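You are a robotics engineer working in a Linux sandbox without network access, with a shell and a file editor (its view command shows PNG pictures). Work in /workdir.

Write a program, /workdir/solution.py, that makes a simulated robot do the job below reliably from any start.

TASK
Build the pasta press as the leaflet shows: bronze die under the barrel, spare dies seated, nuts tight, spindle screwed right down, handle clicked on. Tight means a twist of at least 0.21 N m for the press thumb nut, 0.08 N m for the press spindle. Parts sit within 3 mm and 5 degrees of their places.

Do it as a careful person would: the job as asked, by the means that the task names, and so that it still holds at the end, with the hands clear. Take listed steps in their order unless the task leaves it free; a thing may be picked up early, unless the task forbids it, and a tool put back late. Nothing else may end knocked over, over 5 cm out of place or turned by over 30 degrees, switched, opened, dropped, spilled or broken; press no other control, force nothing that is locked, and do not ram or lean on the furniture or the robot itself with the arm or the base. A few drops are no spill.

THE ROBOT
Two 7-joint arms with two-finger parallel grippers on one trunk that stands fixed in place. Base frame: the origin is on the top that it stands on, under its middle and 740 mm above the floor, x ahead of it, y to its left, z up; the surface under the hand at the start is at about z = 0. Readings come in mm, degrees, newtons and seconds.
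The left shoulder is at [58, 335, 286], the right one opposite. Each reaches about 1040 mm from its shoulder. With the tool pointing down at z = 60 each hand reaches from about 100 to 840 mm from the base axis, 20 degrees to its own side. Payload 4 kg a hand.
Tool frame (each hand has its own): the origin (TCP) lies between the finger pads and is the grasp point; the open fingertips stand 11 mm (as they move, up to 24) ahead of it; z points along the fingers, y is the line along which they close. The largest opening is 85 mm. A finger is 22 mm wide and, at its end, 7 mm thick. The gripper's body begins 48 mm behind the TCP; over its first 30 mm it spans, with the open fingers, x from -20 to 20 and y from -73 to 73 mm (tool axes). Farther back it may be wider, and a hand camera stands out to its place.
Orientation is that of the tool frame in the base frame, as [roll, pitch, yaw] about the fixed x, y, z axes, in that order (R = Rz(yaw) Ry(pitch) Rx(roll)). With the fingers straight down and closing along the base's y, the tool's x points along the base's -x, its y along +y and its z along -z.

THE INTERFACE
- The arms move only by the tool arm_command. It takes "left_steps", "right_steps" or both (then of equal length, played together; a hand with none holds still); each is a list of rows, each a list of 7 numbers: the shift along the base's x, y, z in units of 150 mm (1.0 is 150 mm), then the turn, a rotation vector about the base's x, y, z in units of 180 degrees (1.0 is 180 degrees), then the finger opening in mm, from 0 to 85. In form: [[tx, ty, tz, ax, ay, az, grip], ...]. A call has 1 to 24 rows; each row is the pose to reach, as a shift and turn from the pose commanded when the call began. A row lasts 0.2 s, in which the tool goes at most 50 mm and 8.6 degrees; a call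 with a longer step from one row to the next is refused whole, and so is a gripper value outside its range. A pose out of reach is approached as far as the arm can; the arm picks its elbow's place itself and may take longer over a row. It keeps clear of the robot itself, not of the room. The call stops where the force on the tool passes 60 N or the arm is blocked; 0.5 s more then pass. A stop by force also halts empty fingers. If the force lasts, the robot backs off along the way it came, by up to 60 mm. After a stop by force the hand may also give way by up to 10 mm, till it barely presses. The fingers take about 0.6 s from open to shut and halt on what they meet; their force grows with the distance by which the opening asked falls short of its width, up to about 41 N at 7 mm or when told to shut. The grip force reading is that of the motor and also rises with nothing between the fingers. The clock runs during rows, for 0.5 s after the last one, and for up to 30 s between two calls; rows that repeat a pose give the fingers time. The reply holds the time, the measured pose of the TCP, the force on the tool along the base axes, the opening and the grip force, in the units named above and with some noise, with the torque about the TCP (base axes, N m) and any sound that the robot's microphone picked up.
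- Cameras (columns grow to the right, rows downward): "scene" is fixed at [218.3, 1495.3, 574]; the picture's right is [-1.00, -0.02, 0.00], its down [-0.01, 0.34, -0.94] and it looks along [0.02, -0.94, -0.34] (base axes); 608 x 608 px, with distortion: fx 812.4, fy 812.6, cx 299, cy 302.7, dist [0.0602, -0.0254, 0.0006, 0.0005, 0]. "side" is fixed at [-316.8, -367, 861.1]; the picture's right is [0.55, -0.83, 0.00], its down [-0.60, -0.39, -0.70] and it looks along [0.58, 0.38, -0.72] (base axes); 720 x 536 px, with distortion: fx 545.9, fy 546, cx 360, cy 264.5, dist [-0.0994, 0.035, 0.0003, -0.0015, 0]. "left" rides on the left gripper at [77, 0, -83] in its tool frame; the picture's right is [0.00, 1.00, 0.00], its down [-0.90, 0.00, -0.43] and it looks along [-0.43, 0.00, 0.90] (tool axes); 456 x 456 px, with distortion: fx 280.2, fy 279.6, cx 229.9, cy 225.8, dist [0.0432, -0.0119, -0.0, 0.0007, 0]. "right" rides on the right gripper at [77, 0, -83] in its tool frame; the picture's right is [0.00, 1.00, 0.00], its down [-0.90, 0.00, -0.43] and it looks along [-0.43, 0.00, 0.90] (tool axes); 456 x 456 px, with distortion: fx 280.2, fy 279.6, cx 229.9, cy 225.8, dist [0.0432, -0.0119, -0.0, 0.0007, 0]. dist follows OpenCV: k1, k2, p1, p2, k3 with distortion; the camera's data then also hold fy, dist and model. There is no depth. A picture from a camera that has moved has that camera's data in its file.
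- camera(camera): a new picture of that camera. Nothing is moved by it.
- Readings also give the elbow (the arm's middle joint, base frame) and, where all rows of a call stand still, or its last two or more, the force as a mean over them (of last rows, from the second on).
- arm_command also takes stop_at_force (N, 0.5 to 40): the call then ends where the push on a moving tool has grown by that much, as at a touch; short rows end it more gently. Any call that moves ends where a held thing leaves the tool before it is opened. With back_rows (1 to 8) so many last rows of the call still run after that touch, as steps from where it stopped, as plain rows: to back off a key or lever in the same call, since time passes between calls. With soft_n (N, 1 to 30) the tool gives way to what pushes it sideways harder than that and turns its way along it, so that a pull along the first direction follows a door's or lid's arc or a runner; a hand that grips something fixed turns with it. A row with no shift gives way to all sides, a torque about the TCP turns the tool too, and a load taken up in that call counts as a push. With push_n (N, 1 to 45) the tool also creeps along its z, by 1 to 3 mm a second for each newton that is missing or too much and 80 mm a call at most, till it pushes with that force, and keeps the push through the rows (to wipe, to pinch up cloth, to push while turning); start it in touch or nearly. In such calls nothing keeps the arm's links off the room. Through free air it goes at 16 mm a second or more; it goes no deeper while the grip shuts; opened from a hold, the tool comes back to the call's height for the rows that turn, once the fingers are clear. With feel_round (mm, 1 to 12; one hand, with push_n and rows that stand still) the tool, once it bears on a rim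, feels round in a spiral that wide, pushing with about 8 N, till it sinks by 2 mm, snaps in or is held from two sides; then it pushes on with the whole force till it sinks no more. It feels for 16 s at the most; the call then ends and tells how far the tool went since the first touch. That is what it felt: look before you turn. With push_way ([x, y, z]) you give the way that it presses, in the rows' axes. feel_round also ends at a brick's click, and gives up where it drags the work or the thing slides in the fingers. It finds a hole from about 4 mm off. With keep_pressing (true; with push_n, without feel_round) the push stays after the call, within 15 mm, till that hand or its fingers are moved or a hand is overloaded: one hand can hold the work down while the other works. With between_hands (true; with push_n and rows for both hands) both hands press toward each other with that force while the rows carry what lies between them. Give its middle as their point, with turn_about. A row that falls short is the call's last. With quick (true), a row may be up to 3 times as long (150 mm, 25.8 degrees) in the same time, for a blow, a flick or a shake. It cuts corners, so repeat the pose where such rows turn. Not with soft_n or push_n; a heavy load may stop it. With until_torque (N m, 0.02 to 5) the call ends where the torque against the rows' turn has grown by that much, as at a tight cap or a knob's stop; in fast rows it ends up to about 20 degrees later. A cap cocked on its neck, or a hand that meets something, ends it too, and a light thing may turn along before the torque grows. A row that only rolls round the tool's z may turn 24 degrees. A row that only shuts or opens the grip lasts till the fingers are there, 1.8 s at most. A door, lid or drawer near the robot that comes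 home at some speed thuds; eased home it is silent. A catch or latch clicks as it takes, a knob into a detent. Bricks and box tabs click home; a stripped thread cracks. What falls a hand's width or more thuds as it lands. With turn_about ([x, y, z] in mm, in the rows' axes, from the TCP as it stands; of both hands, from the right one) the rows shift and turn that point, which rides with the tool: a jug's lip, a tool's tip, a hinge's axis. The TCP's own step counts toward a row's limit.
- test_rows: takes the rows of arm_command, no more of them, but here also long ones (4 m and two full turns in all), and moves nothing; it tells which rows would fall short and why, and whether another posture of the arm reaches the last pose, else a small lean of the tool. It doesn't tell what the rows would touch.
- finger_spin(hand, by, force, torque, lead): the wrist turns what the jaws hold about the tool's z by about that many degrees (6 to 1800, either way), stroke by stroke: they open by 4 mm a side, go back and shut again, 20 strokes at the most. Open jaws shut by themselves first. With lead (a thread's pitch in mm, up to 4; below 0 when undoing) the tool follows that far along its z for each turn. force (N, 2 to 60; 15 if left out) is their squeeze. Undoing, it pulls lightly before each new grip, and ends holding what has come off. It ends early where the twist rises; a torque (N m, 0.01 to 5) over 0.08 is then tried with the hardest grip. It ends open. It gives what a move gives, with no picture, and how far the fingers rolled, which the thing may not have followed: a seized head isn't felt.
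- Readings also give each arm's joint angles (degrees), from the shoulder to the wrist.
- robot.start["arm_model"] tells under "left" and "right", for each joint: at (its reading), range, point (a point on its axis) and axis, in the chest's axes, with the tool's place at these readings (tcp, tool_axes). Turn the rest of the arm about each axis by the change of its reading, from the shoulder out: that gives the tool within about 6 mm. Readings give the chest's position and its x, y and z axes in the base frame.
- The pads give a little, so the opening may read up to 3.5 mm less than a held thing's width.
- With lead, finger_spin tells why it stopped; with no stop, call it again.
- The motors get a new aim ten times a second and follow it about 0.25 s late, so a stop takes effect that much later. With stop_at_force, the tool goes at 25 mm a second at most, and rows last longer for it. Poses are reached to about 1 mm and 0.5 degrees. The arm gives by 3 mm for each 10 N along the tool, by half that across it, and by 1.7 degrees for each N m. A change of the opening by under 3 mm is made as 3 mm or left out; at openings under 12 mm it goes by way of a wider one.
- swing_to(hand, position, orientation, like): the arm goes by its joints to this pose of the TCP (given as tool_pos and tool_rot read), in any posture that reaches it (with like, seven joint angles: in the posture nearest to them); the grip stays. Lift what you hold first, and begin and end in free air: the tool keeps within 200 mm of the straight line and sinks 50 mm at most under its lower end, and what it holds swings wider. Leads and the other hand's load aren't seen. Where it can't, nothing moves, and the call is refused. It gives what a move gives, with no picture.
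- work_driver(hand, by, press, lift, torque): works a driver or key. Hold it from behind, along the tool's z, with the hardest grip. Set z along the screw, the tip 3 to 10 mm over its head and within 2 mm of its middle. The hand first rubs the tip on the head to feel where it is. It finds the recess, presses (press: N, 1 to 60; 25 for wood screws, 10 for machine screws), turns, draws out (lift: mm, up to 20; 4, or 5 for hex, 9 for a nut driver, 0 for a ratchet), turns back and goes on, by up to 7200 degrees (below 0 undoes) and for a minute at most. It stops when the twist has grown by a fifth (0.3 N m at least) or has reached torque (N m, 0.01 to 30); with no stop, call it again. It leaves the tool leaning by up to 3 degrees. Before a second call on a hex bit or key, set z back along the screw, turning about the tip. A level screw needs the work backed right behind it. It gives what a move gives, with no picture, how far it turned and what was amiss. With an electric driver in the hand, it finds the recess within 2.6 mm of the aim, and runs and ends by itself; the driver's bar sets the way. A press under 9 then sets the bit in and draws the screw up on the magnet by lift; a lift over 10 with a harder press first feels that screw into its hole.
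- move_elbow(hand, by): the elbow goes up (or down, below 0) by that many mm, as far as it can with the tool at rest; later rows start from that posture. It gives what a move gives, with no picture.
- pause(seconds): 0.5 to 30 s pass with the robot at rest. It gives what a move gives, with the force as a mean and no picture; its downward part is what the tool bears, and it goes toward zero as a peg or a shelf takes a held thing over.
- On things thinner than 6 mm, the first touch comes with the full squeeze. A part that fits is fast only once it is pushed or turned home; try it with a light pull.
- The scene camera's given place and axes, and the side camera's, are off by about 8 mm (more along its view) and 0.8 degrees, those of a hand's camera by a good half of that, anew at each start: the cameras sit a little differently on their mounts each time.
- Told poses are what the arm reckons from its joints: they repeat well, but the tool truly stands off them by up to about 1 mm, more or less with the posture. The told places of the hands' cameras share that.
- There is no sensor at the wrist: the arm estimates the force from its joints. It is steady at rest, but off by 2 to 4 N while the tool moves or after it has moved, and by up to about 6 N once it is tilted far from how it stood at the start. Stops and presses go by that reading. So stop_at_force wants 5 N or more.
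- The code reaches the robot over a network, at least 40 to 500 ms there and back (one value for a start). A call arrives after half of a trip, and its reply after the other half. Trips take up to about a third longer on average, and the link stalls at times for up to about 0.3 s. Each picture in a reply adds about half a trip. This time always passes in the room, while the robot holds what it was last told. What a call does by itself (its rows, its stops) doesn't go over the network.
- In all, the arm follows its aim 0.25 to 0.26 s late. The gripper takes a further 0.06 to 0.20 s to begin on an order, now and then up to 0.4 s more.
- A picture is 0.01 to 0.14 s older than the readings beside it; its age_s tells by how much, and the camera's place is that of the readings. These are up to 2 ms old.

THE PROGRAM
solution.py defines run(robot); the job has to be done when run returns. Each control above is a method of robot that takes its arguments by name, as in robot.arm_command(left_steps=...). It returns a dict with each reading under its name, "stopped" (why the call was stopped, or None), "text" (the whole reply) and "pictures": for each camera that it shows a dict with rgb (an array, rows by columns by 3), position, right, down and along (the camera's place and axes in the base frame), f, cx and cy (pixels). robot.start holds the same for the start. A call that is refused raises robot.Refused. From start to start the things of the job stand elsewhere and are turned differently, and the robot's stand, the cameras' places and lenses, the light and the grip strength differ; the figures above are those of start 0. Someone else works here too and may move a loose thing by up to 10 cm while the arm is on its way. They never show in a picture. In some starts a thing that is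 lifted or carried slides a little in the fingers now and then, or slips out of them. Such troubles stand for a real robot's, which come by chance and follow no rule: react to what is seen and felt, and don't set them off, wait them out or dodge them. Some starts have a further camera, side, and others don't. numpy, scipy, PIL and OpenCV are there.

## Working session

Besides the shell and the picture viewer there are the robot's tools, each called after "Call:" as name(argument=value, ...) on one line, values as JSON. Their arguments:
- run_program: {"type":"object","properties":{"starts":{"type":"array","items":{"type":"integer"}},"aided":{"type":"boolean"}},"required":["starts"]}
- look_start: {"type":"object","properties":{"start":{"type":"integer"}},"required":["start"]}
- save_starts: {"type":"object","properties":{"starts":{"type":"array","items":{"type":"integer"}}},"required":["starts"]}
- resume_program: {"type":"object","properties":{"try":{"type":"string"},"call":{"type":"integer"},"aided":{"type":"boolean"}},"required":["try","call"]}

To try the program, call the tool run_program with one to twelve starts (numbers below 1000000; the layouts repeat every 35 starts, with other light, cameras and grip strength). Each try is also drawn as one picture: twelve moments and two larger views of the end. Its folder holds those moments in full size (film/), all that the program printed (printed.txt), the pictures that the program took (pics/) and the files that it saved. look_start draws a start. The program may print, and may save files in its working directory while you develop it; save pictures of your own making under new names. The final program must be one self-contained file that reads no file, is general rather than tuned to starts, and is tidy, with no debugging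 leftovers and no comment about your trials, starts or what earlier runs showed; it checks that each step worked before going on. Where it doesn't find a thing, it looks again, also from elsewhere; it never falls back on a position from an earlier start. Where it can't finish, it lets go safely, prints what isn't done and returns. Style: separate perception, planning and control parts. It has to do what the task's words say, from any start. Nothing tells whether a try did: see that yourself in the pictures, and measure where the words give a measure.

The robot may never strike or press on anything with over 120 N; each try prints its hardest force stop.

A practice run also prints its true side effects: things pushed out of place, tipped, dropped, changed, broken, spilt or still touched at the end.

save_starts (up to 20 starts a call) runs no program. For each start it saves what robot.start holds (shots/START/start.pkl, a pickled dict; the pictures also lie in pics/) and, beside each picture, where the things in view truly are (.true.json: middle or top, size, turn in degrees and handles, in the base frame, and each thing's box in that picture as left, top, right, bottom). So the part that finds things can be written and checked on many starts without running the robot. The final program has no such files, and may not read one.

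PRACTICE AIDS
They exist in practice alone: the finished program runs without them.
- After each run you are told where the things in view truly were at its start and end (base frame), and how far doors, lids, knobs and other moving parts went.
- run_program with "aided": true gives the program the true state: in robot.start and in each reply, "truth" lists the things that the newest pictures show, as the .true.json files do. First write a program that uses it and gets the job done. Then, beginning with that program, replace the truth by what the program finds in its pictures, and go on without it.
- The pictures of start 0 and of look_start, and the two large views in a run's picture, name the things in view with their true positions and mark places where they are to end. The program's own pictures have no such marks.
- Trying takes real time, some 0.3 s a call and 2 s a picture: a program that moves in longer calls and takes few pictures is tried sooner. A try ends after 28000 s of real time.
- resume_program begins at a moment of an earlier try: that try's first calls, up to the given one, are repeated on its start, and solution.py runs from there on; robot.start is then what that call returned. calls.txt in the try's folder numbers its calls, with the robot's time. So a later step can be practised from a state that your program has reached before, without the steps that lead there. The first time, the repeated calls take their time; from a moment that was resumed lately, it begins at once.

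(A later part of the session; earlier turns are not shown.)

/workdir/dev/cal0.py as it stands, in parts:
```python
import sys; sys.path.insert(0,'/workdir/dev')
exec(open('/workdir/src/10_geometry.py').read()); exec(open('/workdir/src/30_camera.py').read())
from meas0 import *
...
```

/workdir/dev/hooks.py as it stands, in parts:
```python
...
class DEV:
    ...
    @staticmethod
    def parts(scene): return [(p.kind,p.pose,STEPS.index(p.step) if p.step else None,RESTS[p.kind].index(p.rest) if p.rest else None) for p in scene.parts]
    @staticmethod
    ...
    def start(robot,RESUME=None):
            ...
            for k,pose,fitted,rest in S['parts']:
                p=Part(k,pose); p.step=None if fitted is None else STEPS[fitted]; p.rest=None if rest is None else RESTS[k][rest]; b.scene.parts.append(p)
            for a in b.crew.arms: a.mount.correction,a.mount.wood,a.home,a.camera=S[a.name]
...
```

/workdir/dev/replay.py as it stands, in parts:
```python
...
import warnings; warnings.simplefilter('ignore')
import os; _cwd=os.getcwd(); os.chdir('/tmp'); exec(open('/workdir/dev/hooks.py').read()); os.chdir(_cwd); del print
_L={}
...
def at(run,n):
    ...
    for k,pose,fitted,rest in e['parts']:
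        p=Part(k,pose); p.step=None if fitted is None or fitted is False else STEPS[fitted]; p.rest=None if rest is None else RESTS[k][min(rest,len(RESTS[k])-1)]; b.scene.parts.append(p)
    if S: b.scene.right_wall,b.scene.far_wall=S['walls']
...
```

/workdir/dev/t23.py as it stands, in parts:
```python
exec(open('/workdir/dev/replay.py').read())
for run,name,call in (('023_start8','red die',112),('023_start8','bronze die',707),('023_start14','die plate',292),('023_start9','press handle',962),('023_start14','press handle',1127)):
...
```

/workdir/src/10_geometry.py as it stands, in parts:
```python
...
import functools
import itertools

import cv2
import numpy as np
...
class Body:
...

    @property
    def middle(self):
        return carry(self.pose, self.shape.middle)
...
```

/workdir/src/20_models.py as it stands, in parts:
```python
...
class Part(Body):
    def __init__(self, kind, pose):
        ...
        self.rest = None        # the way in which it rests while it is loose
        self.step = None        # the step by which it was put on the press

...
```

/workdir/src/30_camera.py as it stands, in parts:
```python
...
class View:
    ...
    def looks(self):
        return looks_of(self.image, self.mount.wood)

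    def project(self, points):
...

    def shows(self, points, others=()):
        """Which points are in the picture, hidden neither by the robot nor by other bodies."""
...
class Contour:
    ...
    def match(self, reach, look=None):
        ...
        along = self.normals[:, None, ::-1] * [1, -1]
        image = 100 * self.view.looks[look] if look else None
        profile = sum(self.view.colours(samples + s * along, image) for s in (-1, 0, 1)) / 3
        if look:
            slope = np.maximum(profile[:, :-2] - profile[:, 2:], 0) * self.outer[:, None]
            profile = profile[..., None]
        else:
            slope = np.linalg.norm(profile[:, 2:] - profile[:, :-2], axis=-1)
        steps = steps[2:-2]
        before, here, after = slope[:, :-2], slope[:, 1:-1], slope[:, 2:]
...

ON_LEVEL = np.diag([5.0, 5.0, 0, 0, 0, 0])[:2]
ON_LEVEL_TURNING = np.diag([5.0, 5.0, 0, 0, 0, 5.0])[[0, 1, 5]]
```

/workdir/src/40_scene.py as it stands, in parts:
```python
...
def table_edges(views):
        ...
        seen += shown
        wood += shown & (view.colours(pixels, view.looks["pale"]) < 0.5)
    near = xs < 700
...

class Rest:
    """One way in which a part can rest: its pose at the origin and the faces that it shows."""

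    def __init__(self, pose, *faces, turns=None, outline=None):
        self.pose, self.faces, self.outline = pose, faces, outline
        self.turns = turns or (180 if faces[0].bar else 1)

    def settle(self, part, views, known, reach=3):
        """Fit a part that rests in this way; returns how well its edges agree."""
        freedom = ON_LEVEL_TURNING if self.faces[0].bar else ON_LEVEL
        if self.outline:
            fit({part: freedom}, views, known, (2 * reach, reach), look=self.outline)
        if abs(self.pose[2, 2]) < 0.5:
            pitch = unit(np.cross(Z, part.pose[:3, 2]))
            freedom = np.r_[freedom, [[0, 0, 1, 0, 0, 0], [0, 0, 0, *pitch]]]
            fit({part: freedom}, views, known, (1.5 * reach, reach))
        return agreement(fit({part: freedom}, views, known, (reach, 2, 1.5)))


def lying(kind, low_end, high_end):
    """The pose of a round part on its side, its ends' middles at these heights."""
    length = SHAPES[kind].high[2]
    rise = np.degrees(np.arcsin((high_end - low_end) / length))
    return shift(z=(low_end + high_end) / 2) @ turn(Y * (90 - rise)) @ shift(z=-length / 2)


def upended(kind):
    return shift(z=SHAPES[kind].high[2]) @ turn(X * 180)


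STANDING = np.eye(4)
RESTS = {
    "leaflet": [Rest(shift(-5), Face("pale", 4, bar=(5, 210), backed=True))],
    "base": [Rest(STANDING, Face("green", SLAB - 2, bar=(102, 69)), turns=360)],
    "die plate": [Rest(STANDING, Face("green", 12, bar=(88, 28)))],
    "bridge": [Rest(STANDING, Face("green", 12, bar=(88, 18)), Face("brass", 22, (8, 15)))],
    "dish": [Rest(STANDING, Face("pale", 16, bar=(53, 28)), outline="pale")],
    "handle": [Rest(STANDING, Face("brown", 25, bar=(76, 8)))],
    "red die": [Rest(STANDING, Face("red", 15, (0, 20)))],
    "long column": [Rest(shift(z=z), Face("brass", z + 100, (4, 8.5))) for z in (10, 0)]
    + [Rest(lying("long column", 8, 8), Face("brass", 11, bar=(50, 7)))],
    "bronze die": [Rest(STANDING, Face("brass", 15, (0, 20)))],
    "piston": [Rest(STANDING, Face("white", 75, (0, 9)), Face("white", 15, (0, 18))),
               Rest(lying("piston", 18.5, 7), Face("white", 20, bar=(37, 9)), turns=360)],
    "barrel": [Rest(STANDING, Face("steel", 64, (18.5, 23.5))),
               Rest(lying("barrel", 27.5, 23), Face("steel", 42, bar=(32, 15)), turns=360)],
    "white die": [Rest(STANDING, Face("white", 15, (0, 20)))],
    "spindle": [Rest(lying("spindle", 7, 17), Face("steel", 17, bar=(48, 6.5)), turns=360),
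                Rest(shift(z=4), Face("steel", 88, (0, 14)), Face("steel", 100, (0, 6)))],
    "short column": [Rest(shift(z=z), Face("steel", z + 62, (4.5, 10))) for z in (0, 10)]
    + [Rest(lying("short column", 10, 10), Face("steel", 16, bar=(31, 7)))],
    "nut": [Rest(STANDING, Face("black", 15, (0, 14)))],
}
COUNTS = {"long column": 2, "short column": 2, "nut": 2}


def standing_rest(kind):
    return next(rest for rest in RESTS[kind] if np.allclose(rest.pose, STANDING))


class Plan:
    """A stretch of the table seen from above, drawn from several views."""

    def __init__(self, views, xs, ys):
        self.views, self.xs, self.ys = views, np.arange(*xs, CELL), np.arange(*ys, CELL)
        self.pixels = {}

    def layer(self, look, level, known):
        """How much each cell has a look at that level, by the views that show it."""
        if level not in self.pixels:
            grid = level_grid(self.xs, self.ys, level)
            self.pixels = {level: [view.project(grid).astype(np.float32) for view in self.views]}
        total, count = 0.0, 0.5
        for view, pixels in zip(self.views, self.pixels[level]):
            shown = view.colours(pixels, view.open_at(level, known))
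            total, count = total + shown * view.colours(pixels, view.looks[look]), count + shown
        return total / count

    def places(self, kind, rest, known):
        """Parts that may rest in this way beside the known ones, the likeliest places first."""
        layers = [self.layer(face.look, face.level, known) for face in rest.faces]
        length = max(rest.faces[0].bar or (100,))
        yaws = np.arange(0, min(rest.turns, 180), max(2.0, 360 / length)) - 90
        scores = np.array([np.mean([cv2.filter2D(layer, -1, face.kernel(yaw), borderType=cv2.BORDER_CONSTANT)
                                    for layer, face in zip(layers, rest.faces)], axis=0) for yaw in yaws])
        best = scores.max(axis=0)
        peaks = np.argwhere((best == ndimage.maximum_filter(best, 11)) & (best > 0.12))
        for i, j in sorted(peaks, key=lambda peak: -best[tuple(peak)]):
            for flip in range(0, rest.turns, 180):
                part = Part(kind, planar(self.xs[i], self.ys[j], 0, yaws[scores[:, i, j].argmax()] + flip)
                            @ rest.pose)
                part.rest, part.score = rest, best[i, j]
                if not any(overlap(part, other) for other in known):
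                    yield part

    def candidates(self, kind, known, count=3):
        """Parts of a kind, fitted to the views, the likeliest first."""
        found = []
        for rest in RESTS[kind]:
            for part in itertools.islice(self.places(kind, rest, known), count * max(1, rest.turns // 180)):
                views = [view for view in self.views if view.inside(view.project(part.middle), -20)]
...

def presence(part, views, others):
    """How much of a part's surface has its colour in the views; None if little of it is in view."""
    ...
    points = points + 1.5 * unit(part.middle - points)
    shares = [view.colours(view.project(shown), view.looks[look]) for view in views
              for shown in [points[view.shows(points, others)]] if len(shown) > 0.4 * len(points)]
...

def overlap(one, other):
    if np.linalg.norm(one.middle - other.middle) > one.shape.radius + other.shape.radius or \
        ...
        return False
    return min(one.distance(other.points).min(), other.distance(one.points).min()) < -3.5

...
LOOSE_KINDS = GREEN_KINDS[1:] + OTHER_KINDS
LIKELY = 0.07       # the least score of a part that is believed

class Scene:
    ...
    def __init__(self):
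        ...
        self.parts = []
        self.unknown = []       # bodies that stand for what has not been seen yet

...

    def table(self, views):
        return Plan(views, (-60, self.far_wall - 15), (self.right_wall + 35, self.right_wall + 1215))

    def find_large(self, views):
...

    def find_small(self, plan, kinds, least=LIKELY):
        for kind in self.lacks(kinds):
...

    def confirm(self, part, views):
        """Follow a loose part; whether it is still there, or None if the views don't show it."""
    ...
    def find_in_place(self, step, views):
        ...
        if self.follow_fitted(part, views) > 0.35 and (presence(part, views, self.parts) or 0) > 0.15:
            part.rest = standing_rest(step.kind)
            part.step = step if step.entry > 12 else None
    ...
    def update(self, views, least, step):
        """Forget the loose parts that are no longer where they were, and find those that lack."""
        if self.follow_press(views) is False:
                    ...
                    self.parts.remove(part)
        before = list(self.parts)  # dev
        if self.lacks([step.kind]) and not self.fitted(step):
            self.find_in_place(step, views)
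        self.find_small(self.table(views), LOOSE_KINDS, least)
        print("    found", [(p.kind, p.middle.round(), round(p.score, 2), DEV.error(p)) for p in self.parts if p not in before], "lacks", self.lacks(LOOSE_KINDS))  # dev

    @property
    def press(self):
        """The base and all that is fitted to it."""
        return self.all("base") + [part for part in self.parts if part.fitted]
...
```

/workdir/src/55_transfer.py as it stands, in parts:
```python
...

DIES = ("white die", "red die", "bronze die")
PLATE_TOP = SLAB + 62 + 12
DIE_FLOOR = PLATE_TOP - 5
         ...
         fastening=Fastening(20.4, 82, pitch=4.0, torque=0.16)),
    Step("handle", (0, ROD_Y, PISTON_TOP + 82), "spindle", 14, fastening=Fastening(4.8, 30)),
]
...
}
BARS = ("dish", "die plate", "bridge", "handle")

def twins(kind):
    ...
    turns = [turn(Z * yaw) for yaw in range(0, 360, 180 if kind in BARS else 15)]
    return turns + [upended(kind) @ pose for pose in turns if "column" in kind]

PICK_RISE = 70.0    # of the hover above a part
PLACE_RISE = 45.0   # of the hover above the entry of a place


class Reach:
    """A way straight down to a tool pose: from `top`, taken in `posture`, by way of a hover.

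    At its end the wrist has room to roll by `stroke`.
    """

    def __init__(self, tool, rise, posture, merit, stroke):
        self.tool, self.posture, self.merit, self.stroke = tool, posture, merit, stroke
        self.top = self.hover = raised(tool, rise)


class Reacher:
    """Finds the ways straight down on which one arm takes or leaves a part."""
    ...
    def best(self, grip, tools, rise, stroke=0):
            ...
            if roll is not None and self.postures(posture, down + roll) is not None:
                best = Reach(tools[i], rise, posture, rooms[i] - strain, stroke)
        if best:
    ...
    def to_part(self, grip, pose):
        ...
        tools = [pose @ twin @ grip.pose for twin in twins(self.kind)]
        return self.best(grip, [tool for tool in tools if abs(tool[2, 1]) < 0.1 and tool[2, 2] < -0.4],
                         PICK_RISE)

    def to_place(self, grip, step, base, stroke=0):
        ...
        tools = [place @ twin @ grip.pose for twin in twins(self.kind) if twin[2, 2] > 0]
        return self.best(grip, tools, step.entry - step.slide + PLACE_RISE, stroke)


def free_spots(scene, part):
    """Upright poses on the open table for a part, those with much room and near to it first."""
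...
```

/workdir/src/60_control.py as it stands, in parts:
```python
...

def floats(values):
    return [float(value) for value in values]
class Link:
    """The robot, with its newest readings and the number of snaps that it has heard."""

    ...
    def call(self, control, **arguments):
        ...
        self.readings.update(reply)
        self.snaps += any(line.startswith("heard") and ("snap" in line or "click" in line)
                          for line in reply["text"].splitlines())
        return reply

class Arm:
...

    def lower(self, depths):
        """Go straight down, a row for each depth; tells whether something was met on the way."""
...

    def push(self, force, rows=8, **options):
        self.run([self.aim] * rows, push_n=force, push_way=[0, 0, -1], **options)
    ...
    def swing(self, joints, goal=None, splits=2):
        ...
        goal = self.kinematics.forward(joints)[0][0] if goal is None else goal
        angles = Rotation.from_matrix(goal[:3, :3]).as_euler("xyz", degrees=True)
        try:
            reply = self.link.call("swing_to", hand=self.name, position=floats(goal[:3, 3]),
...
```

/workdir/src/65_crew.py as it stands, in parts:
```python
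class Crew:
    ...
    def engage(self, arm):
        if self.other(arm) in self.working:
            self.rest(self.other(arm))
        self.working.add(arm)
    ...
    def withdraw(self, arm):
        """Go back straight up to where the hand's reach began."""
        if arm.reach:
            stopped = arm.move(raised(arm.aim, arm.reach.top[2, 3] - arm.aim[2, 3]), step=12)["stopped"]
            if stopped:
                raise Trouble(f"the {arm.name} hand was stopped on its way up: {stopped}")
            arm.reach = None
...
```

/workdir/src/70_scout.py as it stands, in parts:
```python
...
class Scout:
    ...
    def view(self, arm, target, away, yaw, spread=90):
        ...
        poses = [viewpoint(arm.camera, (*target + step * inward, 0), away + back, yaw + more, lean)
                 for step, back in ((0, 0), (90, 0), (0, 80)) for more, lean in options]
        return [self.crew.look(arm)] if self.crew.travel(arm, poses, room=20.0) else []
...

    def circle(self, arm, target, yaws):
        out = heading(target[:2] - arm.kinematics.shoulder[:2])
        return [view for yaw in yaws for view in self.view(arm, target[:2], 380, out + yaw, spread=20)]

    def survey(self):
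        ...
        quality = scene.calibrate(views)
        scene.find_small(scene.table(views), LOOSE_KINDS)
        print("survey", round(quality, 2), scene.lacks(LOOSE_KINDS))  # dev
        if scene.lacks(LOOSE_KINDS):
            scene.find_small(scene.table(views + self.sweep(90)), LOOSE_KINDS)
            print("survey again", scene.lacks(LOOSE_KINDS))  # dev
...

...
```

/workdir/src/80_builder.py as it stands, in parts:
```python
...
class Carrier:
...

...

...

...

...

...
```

```bash
cd /workdir; cp -r src /tmp/src_023; cat > /tmp/e.py <<'EOF'
exec(open('/workdir/dev/ed.py').read())
# ---- memory: looks as bytes, running maximum
p='/workdir/src/30_camera.py'
sub(p,'''        return looks_of(self.image, self.mount.wood)
''','''        return {look: (250 * layer).astype(np.uint8)
                for look, layer in looks_of(self.image, self.mount.wood).items()}
''')
sub(p,'''    def shows(self, points''','''    def share(self, look, pixels):
        """How much pixels have a look, from 0 to 1."""
        return self.colours(pixels, self.looks[look]) / np.float32(250)

    def shows(self, points''')
sub(p,'''        image = 100 * self.view.looks[look] if look else None
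        profile = sum(self.view.colours(samples + s * along, image) for s in (-1, 0, 1)) / 3
        if look:
''','''        beside = [samples + side * along for side in (-1, 0, 1)]
        if look:
            profile = 100 * np.mean([self.view.share(look, row) for row in beside], axis=0)
''')
sub(p,'''        else:
            slope = np.linalg.norm(profile''','''        else:
            profile = np.mean([self.view.colours(row) for row in beside], axis=0)
            slope = np.linalg.norm(profile''')
sub(p,'''ON_LEVEL = np.diag''','''EVERY_WAY = np.diag([3.0, 3.0, 3.0, 4.0, 4.0, 4.0])
ON_LEVEL = np.diag''')
p='/workdir/src/40_scene.py'
sub(p,'view.colours(pixels, view.looks["pale"])','view.share("pale", pixels)')
sub(p,'view.colours(pixels, view.looks[look])','view.share(look, pixels)')
sub(p,'view.colours(view.project(shown), view.looks[look])','view.share(look, view.project(shown))')
between(p,'class Rest:','def lying(','''class Rest:
    """One way in which a part can rest: its pose at the origin and the faces that it shows."""

    def __init__(self, pose, *faces, turns=None, outline=None):
        self.pose, self.faces, self.outline = pose, faces, outline
        self.turns = turns or (180 if faces[0].bar else 1)

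    def settle(self, part, views, known, reach=3):
        """Fit a part that rests in this way; returns how well its edges agree."""
        freedom = ON_LEVEL_TURNING if self.faces[0].bar else ON_LEVEL
        if self.outline:
            fit({part: freedom}, views, known, (2 * reach, reach), look=self.outline)
        if abs(self.pose[2, 2]) < 0.5:
            fit({part: freedom}, views, known, (1.5 * reach, reach))
        return agreement(fit({part: freedom}, views, known, (reach, 2, 1.5)))


def prop_up(part, views, known, quality):
    """Fit a part in every way, as it may lie on another; that is kept if it agrees much better."""
    level = part.pose
    fit({part: EVERY_WAY}, views, known, (6, 4, 3))
    propped = agreement(fit({part: EVERY_WAY}, views, known, (3, 2, 1.5)))
    if propped > quality + 0.08 and part.points[:, 2].min() > -1.5 and \\
            min(other.distance(part.points).min() for other in known) < 4:
        return propped
    part.pose = level
    return quality


''')
between(p,'RESTS = {','class Plan:','''RESTS = {
    "leaflet": [Rest(shift(-5), Face("pale", 4, bar=(5, 210), backed=True))],
    "base": [Rest(STANDING, Face("green", SLAB - 2, bar=(102, 69)), turns=360)],
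    "die plate": [Rest(STANDING, Face("green", 12, bar=(88, 28)))],
    "bridge": [Rest(STANDING, Face("green", 12, bar=(88, 18)), Face("brass", 22, (8, 15)))],
    "dish": [Rest(STANDING, Face("pale", 16, bar=(53, 28)), outline="pale")],
    "handle": [Rest(STANDING, Face("brown", 25, bar=(76, 8)))],
    "red die": [Rest(STANDING, Face("red", 15, (0, 20)))],
    "long column": [Rest(pose, Face("brass", pose[2, 3] + 100, (4, 8.5))) for pose in (STANDING, shift(z=10))]
    + [Rest(lying("long column", 8, 8), Face("brass", 11, bar=(50, 7)))],
    "bronze die": [Rest(STANDING, Face("brass", 15, (0, 20)))],
    "piston": [Rest(STANDING, Face("white", 75, (0, 9)), Face("white", 15, (0, 18))),
               Rest(lying("piston", 19.9, 8.9), Face("white", 20, bar=(37, 9)), turns=360)],
    "barrel": [Rest(STANDING, Face("steel", 64, (18.5, 23.5))),
               Rest(lying("barrel", 27.5, 23), Face("steel", 42, bar=(32, 15)), turns=360)],
    "white die": [Rest(STANDING, Face("white", 15, (0, 20)))],
    "spindle": [Rest(lying("spindle", *ends), Face("steel", 18, bar=(48, 6.5)), turns=360)
                for ends in ((7, 17), (18, 13.5))]
    + [Rest(shift(z=4), Face("steel", 88, (0, 14)), Face("steel", 100, (0, 6)))],
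    "short column": [Rest(pose, Face("steel", pose[2, 3] + 62, (4.5, 10))) for pose in (STANDING, shift(z=10))]
    + [Rest(lying("short column", 10, 10), Face("steel", 16, bar=(31, 7)))],
    "nut": [Rest(STANDING, Face("black", 15, (0, 14)))],
}
# Further ways in which a part may rest after a fall.
OVERTURNED = {
    **{kind: [Rest(lying(kind, 20, 20), Face(RESTS[kind][0].faces[0].look, 33, bar=(9, 17)))] for kind in DIES},
    "die plate": [Rest(upended("die plate"), Face("green", 12, bar=(88, 28)))],
    "bridge": [Rest(shift(z=1.9) @ turn(Y * 7.8) @ upended("bridge"), Face("green", 23, bar=(88, 18)), turns=360)],
    "dish": [Rest(upended("dish"), Face("pale", 16, bar=(53, 28)), outline="pale")],
    "handle": [Rest(shift(z=0.5) @ upended("handle"), Face("brown", 14, bar=(76, 8)))],
    "barrel": [Rest(upended("barrel"), Face("steel", 64, (20, 27)))],
    "nut": [Rest(upended("nut"), Face("black", 10, (0, 14))),
            Rest(lying("nut", 14, 14), Face("black", 22, bar=(8, 12)), turns=360)],
}
COUNTS = {"long column": 2, "short column": 2, "nut": 2}


''')
sub(p,'''STANDING = np.eye(4)
''','''STANDING = np.eye(4)
DIES = ("white die", "red die", "bronze die")
''')
between(p,'class Plan:','def presence(','''class Plan:
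    """A stretch of the table seen from above, drawn from several views.

    Parts are sought that rest at the height of its `floor`, also overturned if they have `fallen`.
    """

    def __init__(self, views, xs, ys, floor=0.0, fallen=False):
        self.views, self.xs, self.ys = views, np.arange(*xs, CELL), np.arange(*ys, CELL)
        self.floor, self.fallen = floor, fallen

    def layer(self, look, level, known):
        """How much each cell has a look at that level, by the views that show it."""
        grid, total, count = level_grid(self.xs, self.ys, level), 0.0, 0.5
        for view in self.views:
            pixels = view.project(grid)
            shown = view.colours(pixels, view.open_at(level, known))
            total, count = total + shown * view.share(look, pixels), count + shown
        return total / count

    def places(self, kind, rest, known):
        """Parts that may rest in this way beside the known ones, the likeliest places first."""
        layers = [self.layer(face.look, self.floor + face.level, known) for face in rest.faces]
        best, yaws = np.zeros((2,) + layers[0].shape)
        length = max(rest.faces[0].bar or (100,))
        for yaw in np.arange(0, min(rest.turns, 180), max(2.0, 360 / length)) - 90:
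            score = np.mean([cv2.filter2D(layer, -1, face.kernel(yaw), borderType=cv2.BORDER_CONSTANT)
                             for layer, face in zip(layers, rest.faces)], axis=0)
            yaws[score > best] = yaw
            best = np.maximum(best, score)
        peaks = np.argwhere((best == ndimage.maximum_filter(best, 11)) & (best > 0.12))
        for i, j in sorted(peaks, key=lambda peak: -best[tuple(peak)]):
            for flip in range(0, rest.turns, 180):
                part = Part(kind, planar(self.xs[i], self.ys[j], self.floor, yaws[i, j] + flip) @ rest.pose)
                part.rest, part.score = rest, best[i, j]
                if not any(overlap(part, other, 3.5 + 5 * self.fallen) for other in known):
                    yield part

    def candidates(self, kind, known, count=3):
        """Parts of a kind, fitted to the views, the likeliest first."""
        found = []
        for rest in RESTS[kind] + OVERTURNED.get(kind, []) * self.fallen:
            for part in itertools.islice(self.places(kind, rest, known), count * max(1, rest.turns // 180)):
                views = [view for view in self.views if view.inside(view.project(part.middle), -20)]
                quality = rest.settle(part, views, known)
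                if len(views) > 2 and (self.fallen or abs(rest.pose[2, 2]) < 0.5):
                    quality = prop_up(part, views, known, quality)
                part.score *= quality
                part.quality = quality  # dev
                found.append(part)
        return sorted(found, key=lambda part: -part.score)


''')
sub(p,'def overlap(one, other):','def overlap(one, other, depth=3.5):')
sub(p,"other.distance(one.points).min()) < -3.5","other.distance(one.points).min()) < -depth")
sub(p,'''    def table(self, views):
        return Plan(views, (-60, self.far_wall - 15), (self.right_wall + 35, self.right_wall + 1215))
''','''    def table(self, views, **more):
        return Plan(views, (-60, self.far_wall - 15), (self.right_wall + 35, self.right_wall + 1215), **more)
''')
sub(p,"part.rest = standing_rest(step.kind)","part.rest = RESTS[step.kind][0]")
sub('/workdir/src/55_transfer.py','''DIES = ("white die", "red die", "bronze die")
''','')
sub('/workdir/src/55_transfer.py','Fastening(4.8, 30)','Fastening(2.0, 30)')
EOF
python3 /tmp/e.py; sed -n 1,200p dev/plan_all.py; cat dev/fake.py; cat dev/run_survey.py
```

```text
# planning only, on the scenes found in the logs: can every step be planned and routed?
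exec(open('/workdir/dev/core.py').read()); exec(open('/workdir/dev/fake.py').read())
class DEV:
    snap=draw=staticmethod(lambda *a:None); error=staticmethod(lambda p:'')
import io,contextlib,warnings; warnings.simplefilter("ignore")
def dry(s):
    parts,rw,fw=pickle.load(open(f'/workdir/dev/scene{s}.pkl','rb'))
    b=Builder(Fake(s)); c=b.carrier; sc=b.scene; sc.parts=[Part(*p) for p in parts]; sc.right_wall,sc.far_wall=rw,fw
    out=[];t=time.time();stage=''
    for a in b.crew.arms: b.crew.rest(a)
    for st in STEPS:
        try:
            tag=''
            for rep in range(2):
                with contextlib.redirect_stdout(io.StringIO()):
                    plan=c.plan(st.kind,GRIPS[st.kind],c.to_place(st)); direct=bool(plan)
                    if not plan and not rep: plan=c.plan(st.kind,GRIPS[st.kind]+SHIFTING_GRIPS[st.kind],c.to_free_spot)
                if not plan: raise Trouble('no plan'+tag)
                arm,part,grip,reach=plan
                arm.grip(grip.opening); stage='pick'; b.crew.hover(arm,reach); arm.grip(grip.width); arm.move(reach.top)
                h=arm.hold=Hold.__new__(Hold); h.part,h.pose=part,inverse(grip.pose)
                r2=(c.to_place(st) if direct else c.to_free_spot)(b.crew.reacher(arm,part),grip,part)
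                stage='place'; b.crew.hover(arm,r2); arm.grip(grip.opening); arm.move(r2.top); arm.hold=None
                tag+=f"{arm.name[0]}{reach.merit:.0f}/{r2.merit:.0f}"+(f"c{grip.cost:.0f}" if grip.cost else '')
                if direct: break
                tag+='>>'; part.pose=r2.tool@inverse(grip.pose)
            out.append(f"{st.kind[:3]}:{tag}")
        except Trouble as e:
            out.append(f"**{st.kind}: {e} {stage}**"); part=[p for p in sc.all(st.kind) if not p.fitted][0]
        part.pose=sc.one('base').pose@st.place; part.step=st
        for a in b.crew.arms: a.hold=None
        if st.fastening:
            try:
                with contextlib.redirect_stdout(io.StringIO()):
                    arm,stroke,tool=b.fastener.hover(part,*((GRIPS[part.kind][0],STROKES) if st.fastening.pitch else (Grip(0,Z*30,play=0),(0,))))
                b.crew.withdraw(arm); out.append(f"[{arm.name[0]}{stroke}]")
            except Trouble as e: out.append(f"**fasten {e}**")
    print(s,'%.0fs'%(time.time()-t),len(b.crew.link.robot.log),' '.join(out),flush=True)
Arm.check_hold=lambda s:None; Crew.look=lambda s,a:None; Scene.follow_press=Scene.follow_fitted=lambda *a:True
if __name__=='__main__':
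    from multiprocessing import Pool
    with Pool(2) as P: P.map(dry,[int(a) for a in sys.argv[1:]],1)
# a kinematic stand-in for the robot, for dry runs of planning code
class Fake:
    class Refused(Exception): pass
    def __init__(s,n):
        s.start=start_of(n); s.r=dict(s.start); s.r['text']=''; s.r['stopped']=None; s.k={h:kin_of(s.start,h) for h in('left','right')}; s.log=[]
    def set(s,h,j):
        T=s.k[h].forward(j)[0][0]
        s.r[h+'_tool_pos']=T[:3,3]; s.r[h+'_tool_rot']=Rotation.from_matrix(T[:3,:3]).as_euler('xyz',degrees=True); s.r[h+'_joint angles']=np.array(j)
    def swing_to(s,hand,position,orientation,like):
        s.log.append(('swing',hand,np.round(position),np.round(like))); s.set(hand,like); return dict(s.r)
    def camera(s,camera): return dict(s.r)
    def pause(s,seconds): return dict(s.r)
    def arm_command(s,left_steps=None,right_steps=None,**o):
        for h,rows in(('left',left_steps),('right',right_steps)):
            if rows:
                T=pose_from_reading(s.r[h+'_tool_pos'],s.r[h+'_tool_rot'])
                P=[moved(turned_about(T,np.array(r[3:6])*180,T[:3,3]),np.array(r[:3])*150) for r in rows]
                path=s.k[h].follow(s.r[h+'_joint angles'],P)
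                if path is None: print('FAKE: falls short',h)
                else: s.set(h,path[-1])
                s.r[h+'_finger_gap']=rows[-1][6]
        return dict(s.r)
import pickle, time
LOG=[]
def snap(crew,arm,tag):
    crew.link.call('pause',seconds=0.5)
    r=crew.link.call('camera',camera=arm.name)
    LOG.append(dict(tag=tag,hand=arm.name,picture=r['pictures'][arm.name],readings={k:v for k,v in crew.link.readings.items() if k not in('pictures','text','truth','arm_model')},truth=r.get('truth')))

def run(robot, truth0=None):
    scene=Scene(); crew=Crew(robot,scene)
    right,far=table_edges([a.first_view for a in crew.arms])
    scene.right_wall,scene.far_wall=right-12,far
    scene.furniture=[Body(Shape([box((0,760),(-800,800),(215,235))]),np.eye(4))]
    scene.furniture[0].shape.points=box((120,760),(-800,800),(234,235)).surface(25)
    tr=truth0 or robot.start['truth']
    base=[t for t in tr if t['name']=='pasta press base'][0]
    try:
        for arm in crew.arms:
            if arm is crew.left: crew.rest(crew.right)
            lanes=[right+1030,right+760] if arm is crew.left else [right+490,right+220]
            spots=[(490,lanes[0]),(190,lanes[0]),(190,lanes[1]),(490,lanes[1])]
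            for x,y in spots:
                out=heading(np.array([x,y])-arm.kinematics.shoulder[:2])
                opts=sorted(itertools.product((0,-30,30,-60,60,-90,90),(0,12,-12,24,36)),key=lambda o:abs(o[0])+2*abs(o[1]))
                goals=[viewpoint(arm.camera,(x,y,0),420,yaw,lean) for yaw,lean in opts]+[viewpoint(arm.camera,(x+90,y,0),420,yaw,lean) for yaw,lean in opts]; opts=opts*2
                t=time.process_time()
                i=crew.travel(arm,goals,25)
                (arm.name,(x,y),opts[i],np.round(arm.joints),round(distance(arm.pose,goals[i]),1),round(time.process_time()-t,2),crew.link.readings['time_s'])
                snap(crew,arm,'survey')
            out=heading(np.array(base['centre'][:2])-arm.kinematics.shoulder[:2])
            for yaw in(-135,-45,45,135):
                opts=sorted(itertools.product((0,-15,15),(0,10,-10,-20,20)),key=lambda o:abs(o[0])+2*abs(o[1]))
                goals=[viewpoint(arm.camera,(*base['centre'][:2],0),380,out+yaw+d,lean) for d,lean in opts]
                i=crew.travel(arm,goals,15)
                (arm.name,'cal',yaw,opts[i],np.round(arm.joints),round(distance(arm.pose,goals[i]),1),crew.link.readings['time_s'])
                arm.grip({-135:85,-45:55,45:25,135:85}[yaw])
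                snap(crew,arm,'cal')
            crew.rest(arm)
    finally:
        if not truth0: pickle.dump(dict(log=LOG,start=robot.start),open('log.pkl','wb'))
```

```bash
cd /workdir; cat > /tmp/e.py <<'EOF'
exec(open('/workdir/dev/ed.py').read())
p='/workdir/src/40_scene.py'
sub(p,'''Rest(shift(z=1.9) @ turn(Y * 7.8) @ upended("bridge"), Face("green", 23, bar=(88, 18)), turns=360)''','''Rest(upended("bridge"), Face("green", 22, bar=(88, 18)))''')
between(p,'    def find_small(','    def confirm(','''    def adopt(self, candidates, least):
        """Believe in those of the candidates that are lacking, score enough and have room."""
        for part in sorted(candidates, key=lambda part: -part.score):
            if part.score > least and self.lacks([part.kind]) and \\
                    not any(overlap(part, other) for other in self.parts) and \\
                    not any(other.kind == part.kind and overlap(part, other) for other in self.mistaken):
                self.parts.append(part)

    def find_small(self, plan, least=LIKELY):
        for kind in self.lacks(LOOSE_KINDS):
            self.adopt(plan.candidates(kind, self.parts, 2 + COUNTS.get(kind, 1)), least)
            if kind == "long column" and len(self.all(kind)) == 2 and not self.one("rack"):
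                self.parts += filter(None, [rack_under(self.all(kind), plan.views, self.parts)])

    def find_anew(self, part, views):
        """Decide by close views whether a part is there, and how it rests."""
        self.parts.remove(part)
        xs, ys = part.middle[:2, None] + [-150, 150]
        candidates = [candidate for floor in FLOORS
                      for candidate in Plan(views, xs, ys, floor, True).candidates(part.kind, self.parts, 1)]
        print("    anew", [(rests(p.kind).index(p.rest), round(float(p.points[:, 2].min())), round(float(p.score), 2), round(p.quality, 2)) for p in sorted(candidates, key=lambda p: -p.score)[:5]], end=" ")  # dev
        count = len(self.parts)
        self.adopt(candidates, LIKELY)
        print([DEV.error(p) for p in self.parts[count:]])  # dev
        if len(self.parts) == count:
            self.mistaken.append(part)

''')
sub(p,'''        self.unknown = []       # bodies''','''        self.mistaken = []      # parts that a closer look did not bear out
        self.unknown = []       # bodies''')
sub(p,'''        """Forget the loose parts that are no longer where they were, and find those that lack."""''','''        """Forget the loose parts that are no longer where they were; returns those found instead."""''')
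between(p,'''        before = list(self.parts)  # dev''','''    @property
    def press''','''        before = list(self.parts)
        if self.lacks([step.kind]) and not self.fitted(step):
            self.find_in_place(step, views)
        for floor in FLOORS:
            self.find_small(self.table(views, floor=floor, fallen=True), least)
        print("    found", [(p.kind, p.middle.round(), round(float(p.score), 2), DEV.error(p)) for p in self.parts if p not in before and not p.fitted], "lacks", self.lacks(LOOSE_KINDS))  # dev
        return [part for part in self.parts if part not in before and part.score]

''')
sub(p,'''LIKELY = 0.07 ''','''FLOORS = (0.0, 14.0)    # the table, and the tops of the flat things on it
LIKELY = 0.07 ''')
sub(p,'''for rest in RESTS[kind] + OVERTURNED.get(kind, []) * self.fallen:''','''for rest in rests(kind) if self.fallen else RESTS[kind]:''')
sub(p,'''class Plan:''','''def rests(kind):
    return RESTS[kind] + OVERTURNED.get(kind, [])


class Plan:''')
sub('/workdir/src/20_models.py','''        self.step = None        # the step''','''        self.score = 0.0        # how well it matched when it was sought on the table
        self.step = None        # the step''')

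p='/workdir/src/55_transfer.py'
sub(p,'''BARS = (''','''

def from_below(kind, width, *points):
    """Grips on a part that lies upside down, at points given as it lies."""
    grips = [Grip(width, point, lean=lean, cost=abs(lean) / 15) for point in points for lean in (0, 18, -18)]
    return [grip.holding(inverse(upended(kind) @ grip.pose)) for grip in grips]


# Grips that leave room for the other hand to take the part over, the right way up.
TURNING_GRIPS = {
    "dish": from_below("dish", 56, (33, 0, 12)),
    "die plate": from_below("die plate", 56, (35, 0, 5)),
    "barrel": from_below("barrel", 54, (0, 0, 52)),
    "bridge": from_below("bridge", 36, (42, 0, 8)),
    "nut": from_below("nut", 28, (0, 0, 2), (0, 0, 5)),
    "handle": from_below("handle", 16, (42, 0, 2), (42, 0, 5)),
}
BARS = (''')
sub(p,'''if "column" in kind]''','''if "column" in kind or kind in DIES]''')
between(p,'class Reach:','class Reacher:','''class Reach:
    """A straight way to a tool pose: from `top`, taken in `posture`, by way of a hover."""

    def __init__(self, tool, hover, posture, merit=0.0):
        self.tool, self.posture, self.merit = tool, posture, merit
        self.top = self.hover = hover
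        self.back = unit(hover[:3, 3] - tool[:3, 3])


''')
sub(p,"best = Reach(tools[i], rise, posture, rooms[i] - strain, stroke)","best = Reach(tools[i], hovers[i], posture, rooms[i] - strain)")
sub(p,'''        return self.best(grip, [tool for tool in tools if abs(tool[2, 1]) < 0.1 and tool[2, 2] < -0.4],
                         PICK_RISE)
''','''        tools = [tool for tool in tools if abs(tool[2, 1]) < 0.3 and tool[2, 2] < -0.4]
        most_level = min((abs(tool[2, 1]) for tool in tools), default=0)
        return self.best(grip, [tool for tool in tools if abs(tool[2, 1]) < most_level + 0.1], PICK_RISE)
''')
between(p,'def free_spots(',None,'''    def along_tool(self, tool):
        """The reach to a tool pose in free air, along the tool's own z."""
        hover = tool @ shift(z=-PICK_RISE)
        for twist in TWISTS:
            (posture,) = self.kinematics.postures([hover], twist)
            if not np.isnan(posture[0]) and self.postures(posture, straight(hover, tool, 30)) is not None:
                return Reach(tool, hover, posture)
        return None

    def to_top(self, part):
        """The reach that sets the shut fingertips on the top of a part, near its middle."""
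        points = part.points
        points = points[points[:, 2] > points[:, 2].max() - 2]
        top = points[np.linalg.norm(points - part.middle, axis=1).argmin()]
        tools = [Grip(0, top, lean=lean, yaw=yaw).pose for lean in (0, 25) for yaw in range(0, 360, 30)]
        return self.best(SHUT, tools, PICK_RISE)

    def way_out(self, part, reach, goal):
        """The shift by which the fingertips can draw a part farthest into the open, or None."""
        def room(offset):
            return self.obstacles.clearance(part.shape, moved(part.pose, offset), 30)

        options = []
        for angle in range(0, 360, 20):
            offset = carry(turn(Z * angle), DRAW * X)
            tools = straight(reach.tool, moved(reach.tool, offset))
            if min(room(offset * share) for share in (0.25, 0.5, 1)) > min(room(0 * offset) - 1, 3) and \\
                    all(self.room(SHUT, tool, [0, 35, 70]) for tool in tools) and \\
                    self.postures(reach.posture, straight(reach.top, reach.tool, 30) + tools) is not None:
                options.append((room(offset) - np.linalg.norm(part.middle + offset - goal) / 4, offset))
        return max(options, key=lambda option: option[0])[1] if options else None


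def laid_rest(kind):
    """The way in which a part is put down."""
    return RESTS[kind][0]


def free_spots(scene, part):
    """Other poses on the open table for a part, those with much room and near to it first."""
    grid = level_grid(np.arange(200, 560, 20), np.arange(scene.right_wall + 150, 450, 20), 0).reshape(-1, 3)
    others = np.concatenate([body.points for body in scene.bodies if body is not part])
    room = spatial.cKDTree(others[:, :2]).query(grid[:, :2])[0]
    room -= np.hypot(*carry(laid_rest(part.kind).pose, part.shape.hull)[:, :2].T).max()
    from_feet = np.hypot(grid[:, 0] - 58, np.abs(grid[:, 1]) - 335)
    away = np.linalg.norm(grid[:, :2] - part.middle[:2], axis=1)
    chosen = []
    for index in np.argsort(away / 15 - np.minimum(room, 80)):
        if len(chosen) < 5 and room[index] > 15 and from_feet[index] > 310 and away[index] > 50 and \\
                all(np.linalg.norm(grid[index] - spot) > 80 for spot in chosen):
            chosen.append(grid[index])
    yaws = range(0, 360 if part.kind == "spindle" else 180, 60) if laid_rest(part.kind).turns > 1 else (0,)
    return [planar(*spot, yaw) @ laid_rest(part.kind).pose for spot in chosen for yaw in yaws]


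def counter_grips(kind, pose, width):
    """How a second hand can take a part from the first: grips, and its tool in the first's frame."""
    first, options = hand(width).fingers, []
    for grip, twin in itertools.product(GRIPS[kind], twins(kind)):
        tool = pose @ twin @ grip.pose
        gap = min(first.distance(carry(tool, hand(opening).fingers.points)).min()
                  for opening in (grip.width, grip.opening))
        if tool[2, 2] < -0.7 and gap > 2:
            options.append((gap, grip, tool))
    return [option[1:] for option in sorted(options, key=lambda option: -option[0])[:4]]


def meeting_poses(giver, taker, counters):
    """Level tool poses for one arm at which the other can come from the far side, the easiest first.

    The arms are given by their routers, the other's tool by its poses in the first one's frame.
    """
    across = unit(taker.kinematics.shoulder - giver.kinematics.shoulder)
    tools = [planar(x, y, z, yaw) @ turn(swing_between(Z, across)) @ turn(Z * roll)
             for x, y, z, yaw, roll in itertools.product((300, 380, 460), (-130, 0, 130), (250, 340, 430, 500),
                                                         (-25, 0, 25), range(0, 360, 45))]
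    cost = giver.kinematics.strain(giver.kinematics.postures(tools)) + [tool[2, 3] / 50 for tool in tools]
    options = []
    for counter in counters:
        postures = taker.kinematics.postures([tool @ counter @ shift(z=-PICK_RISE / 2) for tool in tools])
        options += [option for option in zip(cost + taker.kinematics.strain(postures), tools, postures)
                    if np.isfinite(option[0])]
    options.sort(key=lambda option: option[0])
    roomy = (tool for _, tool, posture in options if taker.roomy(posture) and giver.clearance(tool, 30) >= 30)
    return list(itertools.islice(roomy, 12))
''')
sub(p,'''        return self.best(grip, tools, step.entry - step.slide + PLACE_RISE, stroke)


''','''        return self.best(grip, tools, step.entry - step.slide + PLACE_RISE, stroke)

''')
sub(p,'''PLACE_RISE = 45.0   # of the hover above the entry of a place
''','''PLACE_RISE = 45.0   # of the hover above the entry of a place
DRAW = 45.0         # how far a part is drawn out of a tight spot
SHUT = Grip(0, Z * 30, play=0)
''')

p='/workdir/src/60_control.py'
between(p,'    def lower(','    def push(','''    def lower(self, depths, back=Z):
        """Go straight down, a row for each depth; tells whether something was met on the way.

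        The force reading wanders, so a stop well before the end counts only if it comes again.
        """
        poses, last = [moved(self.aim, -back * depth) for depth in depths], np.inf
        while self.run(poses, stop_at_force=6)["stopped"]:
            left = [back @ (self.pose - pose)[:3, 3] for pose in poses]
            if left[-1] < OVERTRAVEL + 3 or left[-1] > last - 2:
                return True
            print("    early stop", round(left[-1], 1))  # dev
            poses, last = [pose for pose, ahead in zip(poses, left) if ahead > 0.5], left[-1]
        return False

''')
sub(p,'''def floats(''','''OVERTRAVEL = 7.0     # beyond an expected touch, so that the arm's give builds up a clear force


def floats(''')
between(p,'''        self.snaps += any''','''        return reply''','''        heard = " ".join(line for line in reply["text"].splitlines() if line.startswith("heard"))
        self.snaps += ("snap" in heard or "click" in heard) - ("pop" in heard)
''')
sub(p,'''and the number of snaps that it has heard."""''','''and the number of things that were heard to snap on."""''')
sub(p,'''        angles = Rotation.from_matrix(goal[:3, :3]).as_euler("xyz", degrees=True)
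''','''        with warnings.catch_warnings():
            warnings.filterwarnings("ignore", "Gimbal lock")
            angles = Rotation.from_matrix(goal[:3, :3]).as_euler("xyz", degrees=True)
''')
sub('/workdir/src/10_geometry.py','import itertools\n','import itertools\nimport warnings\n')

p='/workdir/src/65_crew.py'
sub(p,'''        if self.other(arm) in self.working:
''','''        if self.other(arm) in self.working and not self.other(arm).hold:
''')
between(p,'''        """Go back straight up''','''            if stopped:''','''        """Go straight back to where the hand's reach began."""
        if arm.reach:
            back = arm.reach.back * (arm.reach.back @ (arm.reach.top - arm.aim)[:3, 3])
            stopped = arm.move(moved(arm.aim, back), step=12)["stopped"]
''')
sub(p,'on its way up:','on its way back:')

p='/workdir/src/70_scout.py'
sub(p,"for step, back in ((0, 0), (90, 0), (0, 80)) for","for step, back in ((0, 0), (0, 60), (90, 0), (0, 130)) for")
sub(p,'''    def circle(self, arm, target, yaws):''','''    def circle(self, arm, target, yaws, away=380):''')
sub(p,"self.view(arm, target[:2], 380, out + yaw, spread=20)","self.view(arm, target[:2], away, out + yaw, spread=20)")
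sub(p,"scene.find_small(scene.table(views), LOOSE_KINDS)","scene.find_small(scene.table(views))")
sub(p,"scene.find_small(scene.table(views + self.sweep(90)), LOOSE_KINDS)","scene.find_small(scene.table(views + self.sweep(90)))")
between(p,'    def look_again(',None,'''    def inspect(self, part):
        """Look at a part from close by and from several sides."""
        views = []
        for arm in sorted(self.crew.arms, key=lambda arm: arm not in self.crew.working):
            if len(views) < 3:
                views += self.circle(arm, part.middle, (-110, 0, 110, 180), away=230)
        if len(views) > 1:
            self.scene.find_anew(part, views)

    def update(self, views, least, step):
        for _ in range(3):
            found = self.scene.update(views, least, step)
            for part in found:
                self.inspect(part)
            if not any(part in self.scene.mistaken for part in found):
                break

    def look_again(self, arm, spot, step):
        """Look round a spot where something has changed, and over the whole table if need be."""
        self.scene.mistaken = []
        views = self.circle(arm, spot, (-70, 0, 70))
        self.update(views, 2 * LIKELY, step)
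        for yaw in (0, 90):
            if self.scene.lacks([step.kind]):
                views += self.sweep(yaw)
                self.update(views, LIKELY, step)
''')

p='/workdir/src/80_builder.py'
between(p,'    def pick(','''        if arm.lower(descent(PICK_RISE - 8)):''','''    def come_over(self, arm, part, grip, reach):
        """Bring the hand over a loose part; returns the tool's pose at it, by a last look."""
        arm.grasp = grip
        arm.grip(grip.opening)
        self.crew.hover(arm, reach)
        expected = part.pose
        view = self.crew.look(arm)
        if not self.scene.confirm(part, [view]):
            DEV.draw(view, [part])  # dev
            self.scene.parts.remove(part)
            raise Trouble(f"the {part.kind} is not where it was")
        DEV.draw(view, [part])  # dev
        tool = part.pose @ inverse(expected) @ reach.tool
        arm.move(raised(tool, PICK_RISE))
        return tool

    def pick(self, arm, part, grip, reach):
        arm.source = reach, part.pose
        tool = self.come_over(arm, part, grip, reach)
''')
sub(p,'''        arm.source = reach, expected
''','')
sub(p,'descent(PICK_RISE + 4, PICK_RISE)','descent(PICK_RISE + OVERTRAVEL, PICK_RISE)')
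sub(p,'standing_rest(part.kind)','laid_rest(part.kind)')
between(p,'    def fetch(','    def hover(self, arm, step):','''    def look_at_hold(self, arm):
        view = self.crew.look(arm)
        if not arm.hold.follow(arm.pose, view, self.scene.parts):
            DEV.draw(view, [arm.part])  # dev
            raise Trouble(f"the {arm.part.kind} can't be made out between the fingers")
        return view

    def hand_over(self, giver):
        """Let the other hand take the held part from the far side; returns that hand's arm."""
        crew, taker, hold = self.crew, self.crew.other(giver), giver.hold
        counters = counter_grips(hold.part.kind, hold.pose, giver.gap)
        poses = meeting_poses(crew.router(giver), crew.router(taker), [tool for _, tool in counters])
        if not (poses and crew.travel(giver, poses, room=MARGIN)):
            raise Trouble(f"the hands can't meet with the {hold.part.kind}")
        self.look_at_hold(giver)
        for grip, tool in counter_grips(hold.part.kind, hold.pose, giver.gap):
            reach = crew.reacher(taker, hold.part).along_tool(giver.pose @ tool)
            if reach:
                break
        else:
            raise Trouble(f"the other hand can't get at the {hold.part.kind}")
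        print("    meet", giver.pose[:3, 3].round(), giver.joints.round(), reach.posture.round())  # dev
        taker.grasp = grip
        taker.grip(grip.opening)
        crew.hover(taker, reach)
        taker.settle(moved(reach.tool, 35 * reach.back))
        crew.look(taker)  # dev
        met = taker.lower(descent(35, pace=3), reach.back)
        print("    taker", met, np.round((inverse(reach.tool) @ taker.pose)[:3, 3], 1))  # dev
        if met:
            raise Trouble(f"the other hand met something beside the {hold.part.kind}")
        taker.grip(0)
        if not taker.holding:
            raise Trouble(f"the other hand missed the {hold.part.kind}")
        hold.pose, taker.hold, taker.reach = inverse(taker.pose) @ hold.part.pose, hold, None
        taker.source = None
        giver.reach = Reach(giver.aim, giver.aim @ shift(z=-PICK_RISE), giver.joints)
        self.release(giver)
        crew.withdraw(giver)
        crew.look(taker)  # dev
        return taker

    def draw_out(self, kind):
        """Draw a part out of a tight spot, with the fingertips on its top."""
        arms = sorted(self.crew.arms, key=lambda arm: arm not in self.crew.working)
        for part, arm in itertools.product(self.scene.loose(kind), arms):
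            reacher, spots = self.crew.reacher(arm, part), free_spots(self.scene, part)
            reach = spots and reacher.to_top(part)
            offset = reacher.way_out(part, reach, spots[0][:3, 3]) if reach else None
            if offset is not None:
                print("    draw", arm.name, offset.round())  # dev
                tool = self.come_over(arm, part, SHUT, reach)
                arm.lower(descent(PICK_RISE + tool[2, 3] - fingertip(0) - 4, PICK_RISE))
                arm.move(raised(arm.aim, -2))
                arm.move(moved(arm.aim, offset), step=4, stop_at_force=20)
                part.pose = moved(part.pose, offset)
                return self.crew.withdraw(arm)
        return None

    def fetch(self, step):
        """Take a part for a step, first shifting or turning it if it can't be taken there as it lies."""
        kind = step.kind
        for _ in range(3):
            if plan := self.plan(kind, GRIPS[kind], self.to_place(step)):
                self.pick(*plan)
                return plan[0]
            if plan := self.plan(kind, GRIPS[kind] + SHIFTING_GRIPS[kind], self.to_free_spot):
                self.pick(*plan)
                self.put_down(plan[0])
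            elif plan := self.plan(kind, TURNING_GRIPS.get(kind, []), self.to_same_spot):
                self.pick(*plan)
                self.put_down(self.hand_over(plan[0]))
            else:
                self.draw_out(kind)
                break
        raise Trouble(f"no hand could take the {kind} to its place")

''')
sub(p,'''    def to_free_spot(self''','''    def to_same_spot(self, reacher, grip, part):
        return reacher.to_part(grip, part.pose)

    def to_free_spot(self''')
between(p,'''            view = self.crew.look(arm)
            if not arm.hold.follow''','''            if alike(arm.hold.pose''','''            view = self.look_at_hold(arm)
''')
between(p,'''        reach, pose = (reach, reach.tool @ arm.hold.pose) if reach''','''        self.release(arm)''','''        if not (reach or arm.source):
            raise Trouble(f"there is no free spot for the {part.kind}")
        self.crew.hover(arm, reach or arm.source[0])
        arm.lower(descent(PICK_RISE + OVERTRAVEL, PICK_RISE))
        if reach:
            part.pose, part.rest = reach.tool @ arm.hold.pose, laid_rest(part.kind)
        else:
            part.pose = arm.source[1]
''')
between(p,'''            met = arm.lower(descent(above + 5''','''    def place(''','''            met = arm.lower(descent(above + OVERTRAVEL * (step.slide == 0), entry, above))
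            above = arm.pose[2, 3] - goal
            print("    insert", met, "above", round(above, 1), np.round(arm.pose[:2, 3] - tool[:2, 3], 1), arm.reading("ft_force"))  # dev
            if above < 2.2:
                return met or step.slide > 0
            if above > last - 1.0:
                return above < min(5, (step.entry - step.proud) / 2)
            last = above
            arm.push(10, rows=2, feel_round=4)
            print("    feel", round(arm.pose[2, 3] - goal, 1), np.round(arm.pose[:2, 3] - tool[:2, 3], 1))  # dev

''')
sub(p,"descent(above + 3, above - part.pose[2, 3] + place, pace=2)","descent(above + OVERTRAVEL, above - part.pose[2, 3] + place, pace=2)")
sub(p,"self.hover(part, Grip(0, Z * part.step.fastening.top, play=0), (0,))","self.hover(part, SHUT, (0,))")
sub(p,"if self.crew.link.snaps == snaps:\n","if self.crew.link.snaps <= snaps:\n")
sub(p,"if self.crew.link.snaps == snaps or height","if self.crew.link.snaps <= snaps or height")
between(p,'''        for arm in list(self.crew.working):''','''    def persist''','''        arms = sorted(self.crew.working, key=lambda arm: bool(arm.hold))
        spot = arms[-1].pose[:3, 3]
        print("   recover", arms[-1].name, spot, arms[-1].gap, "t", self.crew.link.readings["time_s"], "call", DEV.calls)  # dev
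        for arm in arms:
            self.free_hand(arm)
        self.scout.look_again(arms[-1], spot, step)

''')
sub(p,"for attempt in range(7):","for attempt in range(10):")
sub('/workdir/dev/hooks.py',"RESTS[p.kind].index(p.rest)","rests(p.kind).index(p.rest)")
sub('/workdir/dev/hooks.py',"RESTS[k][rest]","rests(k)[rest]")
sub('/workdir/dev/replay.py',"RESTS[k][min(rest,len(RESTS[k])-1)]","rests(k)[min(rest,len(rests(k))-1)]")
EOF
python3 /tmp/e.py; grep -n "standing_rest\|\.stroke" src/*.py; grep -n "survey\|state" runs/023_start5/dev.txt | head -3; ls runs/023_start5/state*
```

```text
1:survey 0.75 []
runs/023_start5/state00.pkl
runs/023_start5/state01.pkl
runs/023_start5/state02.pkl
runs/023_start5/state03.pkl
runs/023_start5/state04.pkl
runs/023_start5/state05.pkl
runs/023_start5/state06.pkl
runs/023_start5/state07.pkl
runs/023_start5/state08.pkl
runs/023_start5/state09.pkl
runs/023_start5/state10.pkl
runs/023_start5/state11.pkl
runs/023_start5/state12.pkl
runs/023_start5/state13.pkl
runs/023_start5/state14.pkl
runs/023_start5/state15.pkl
```

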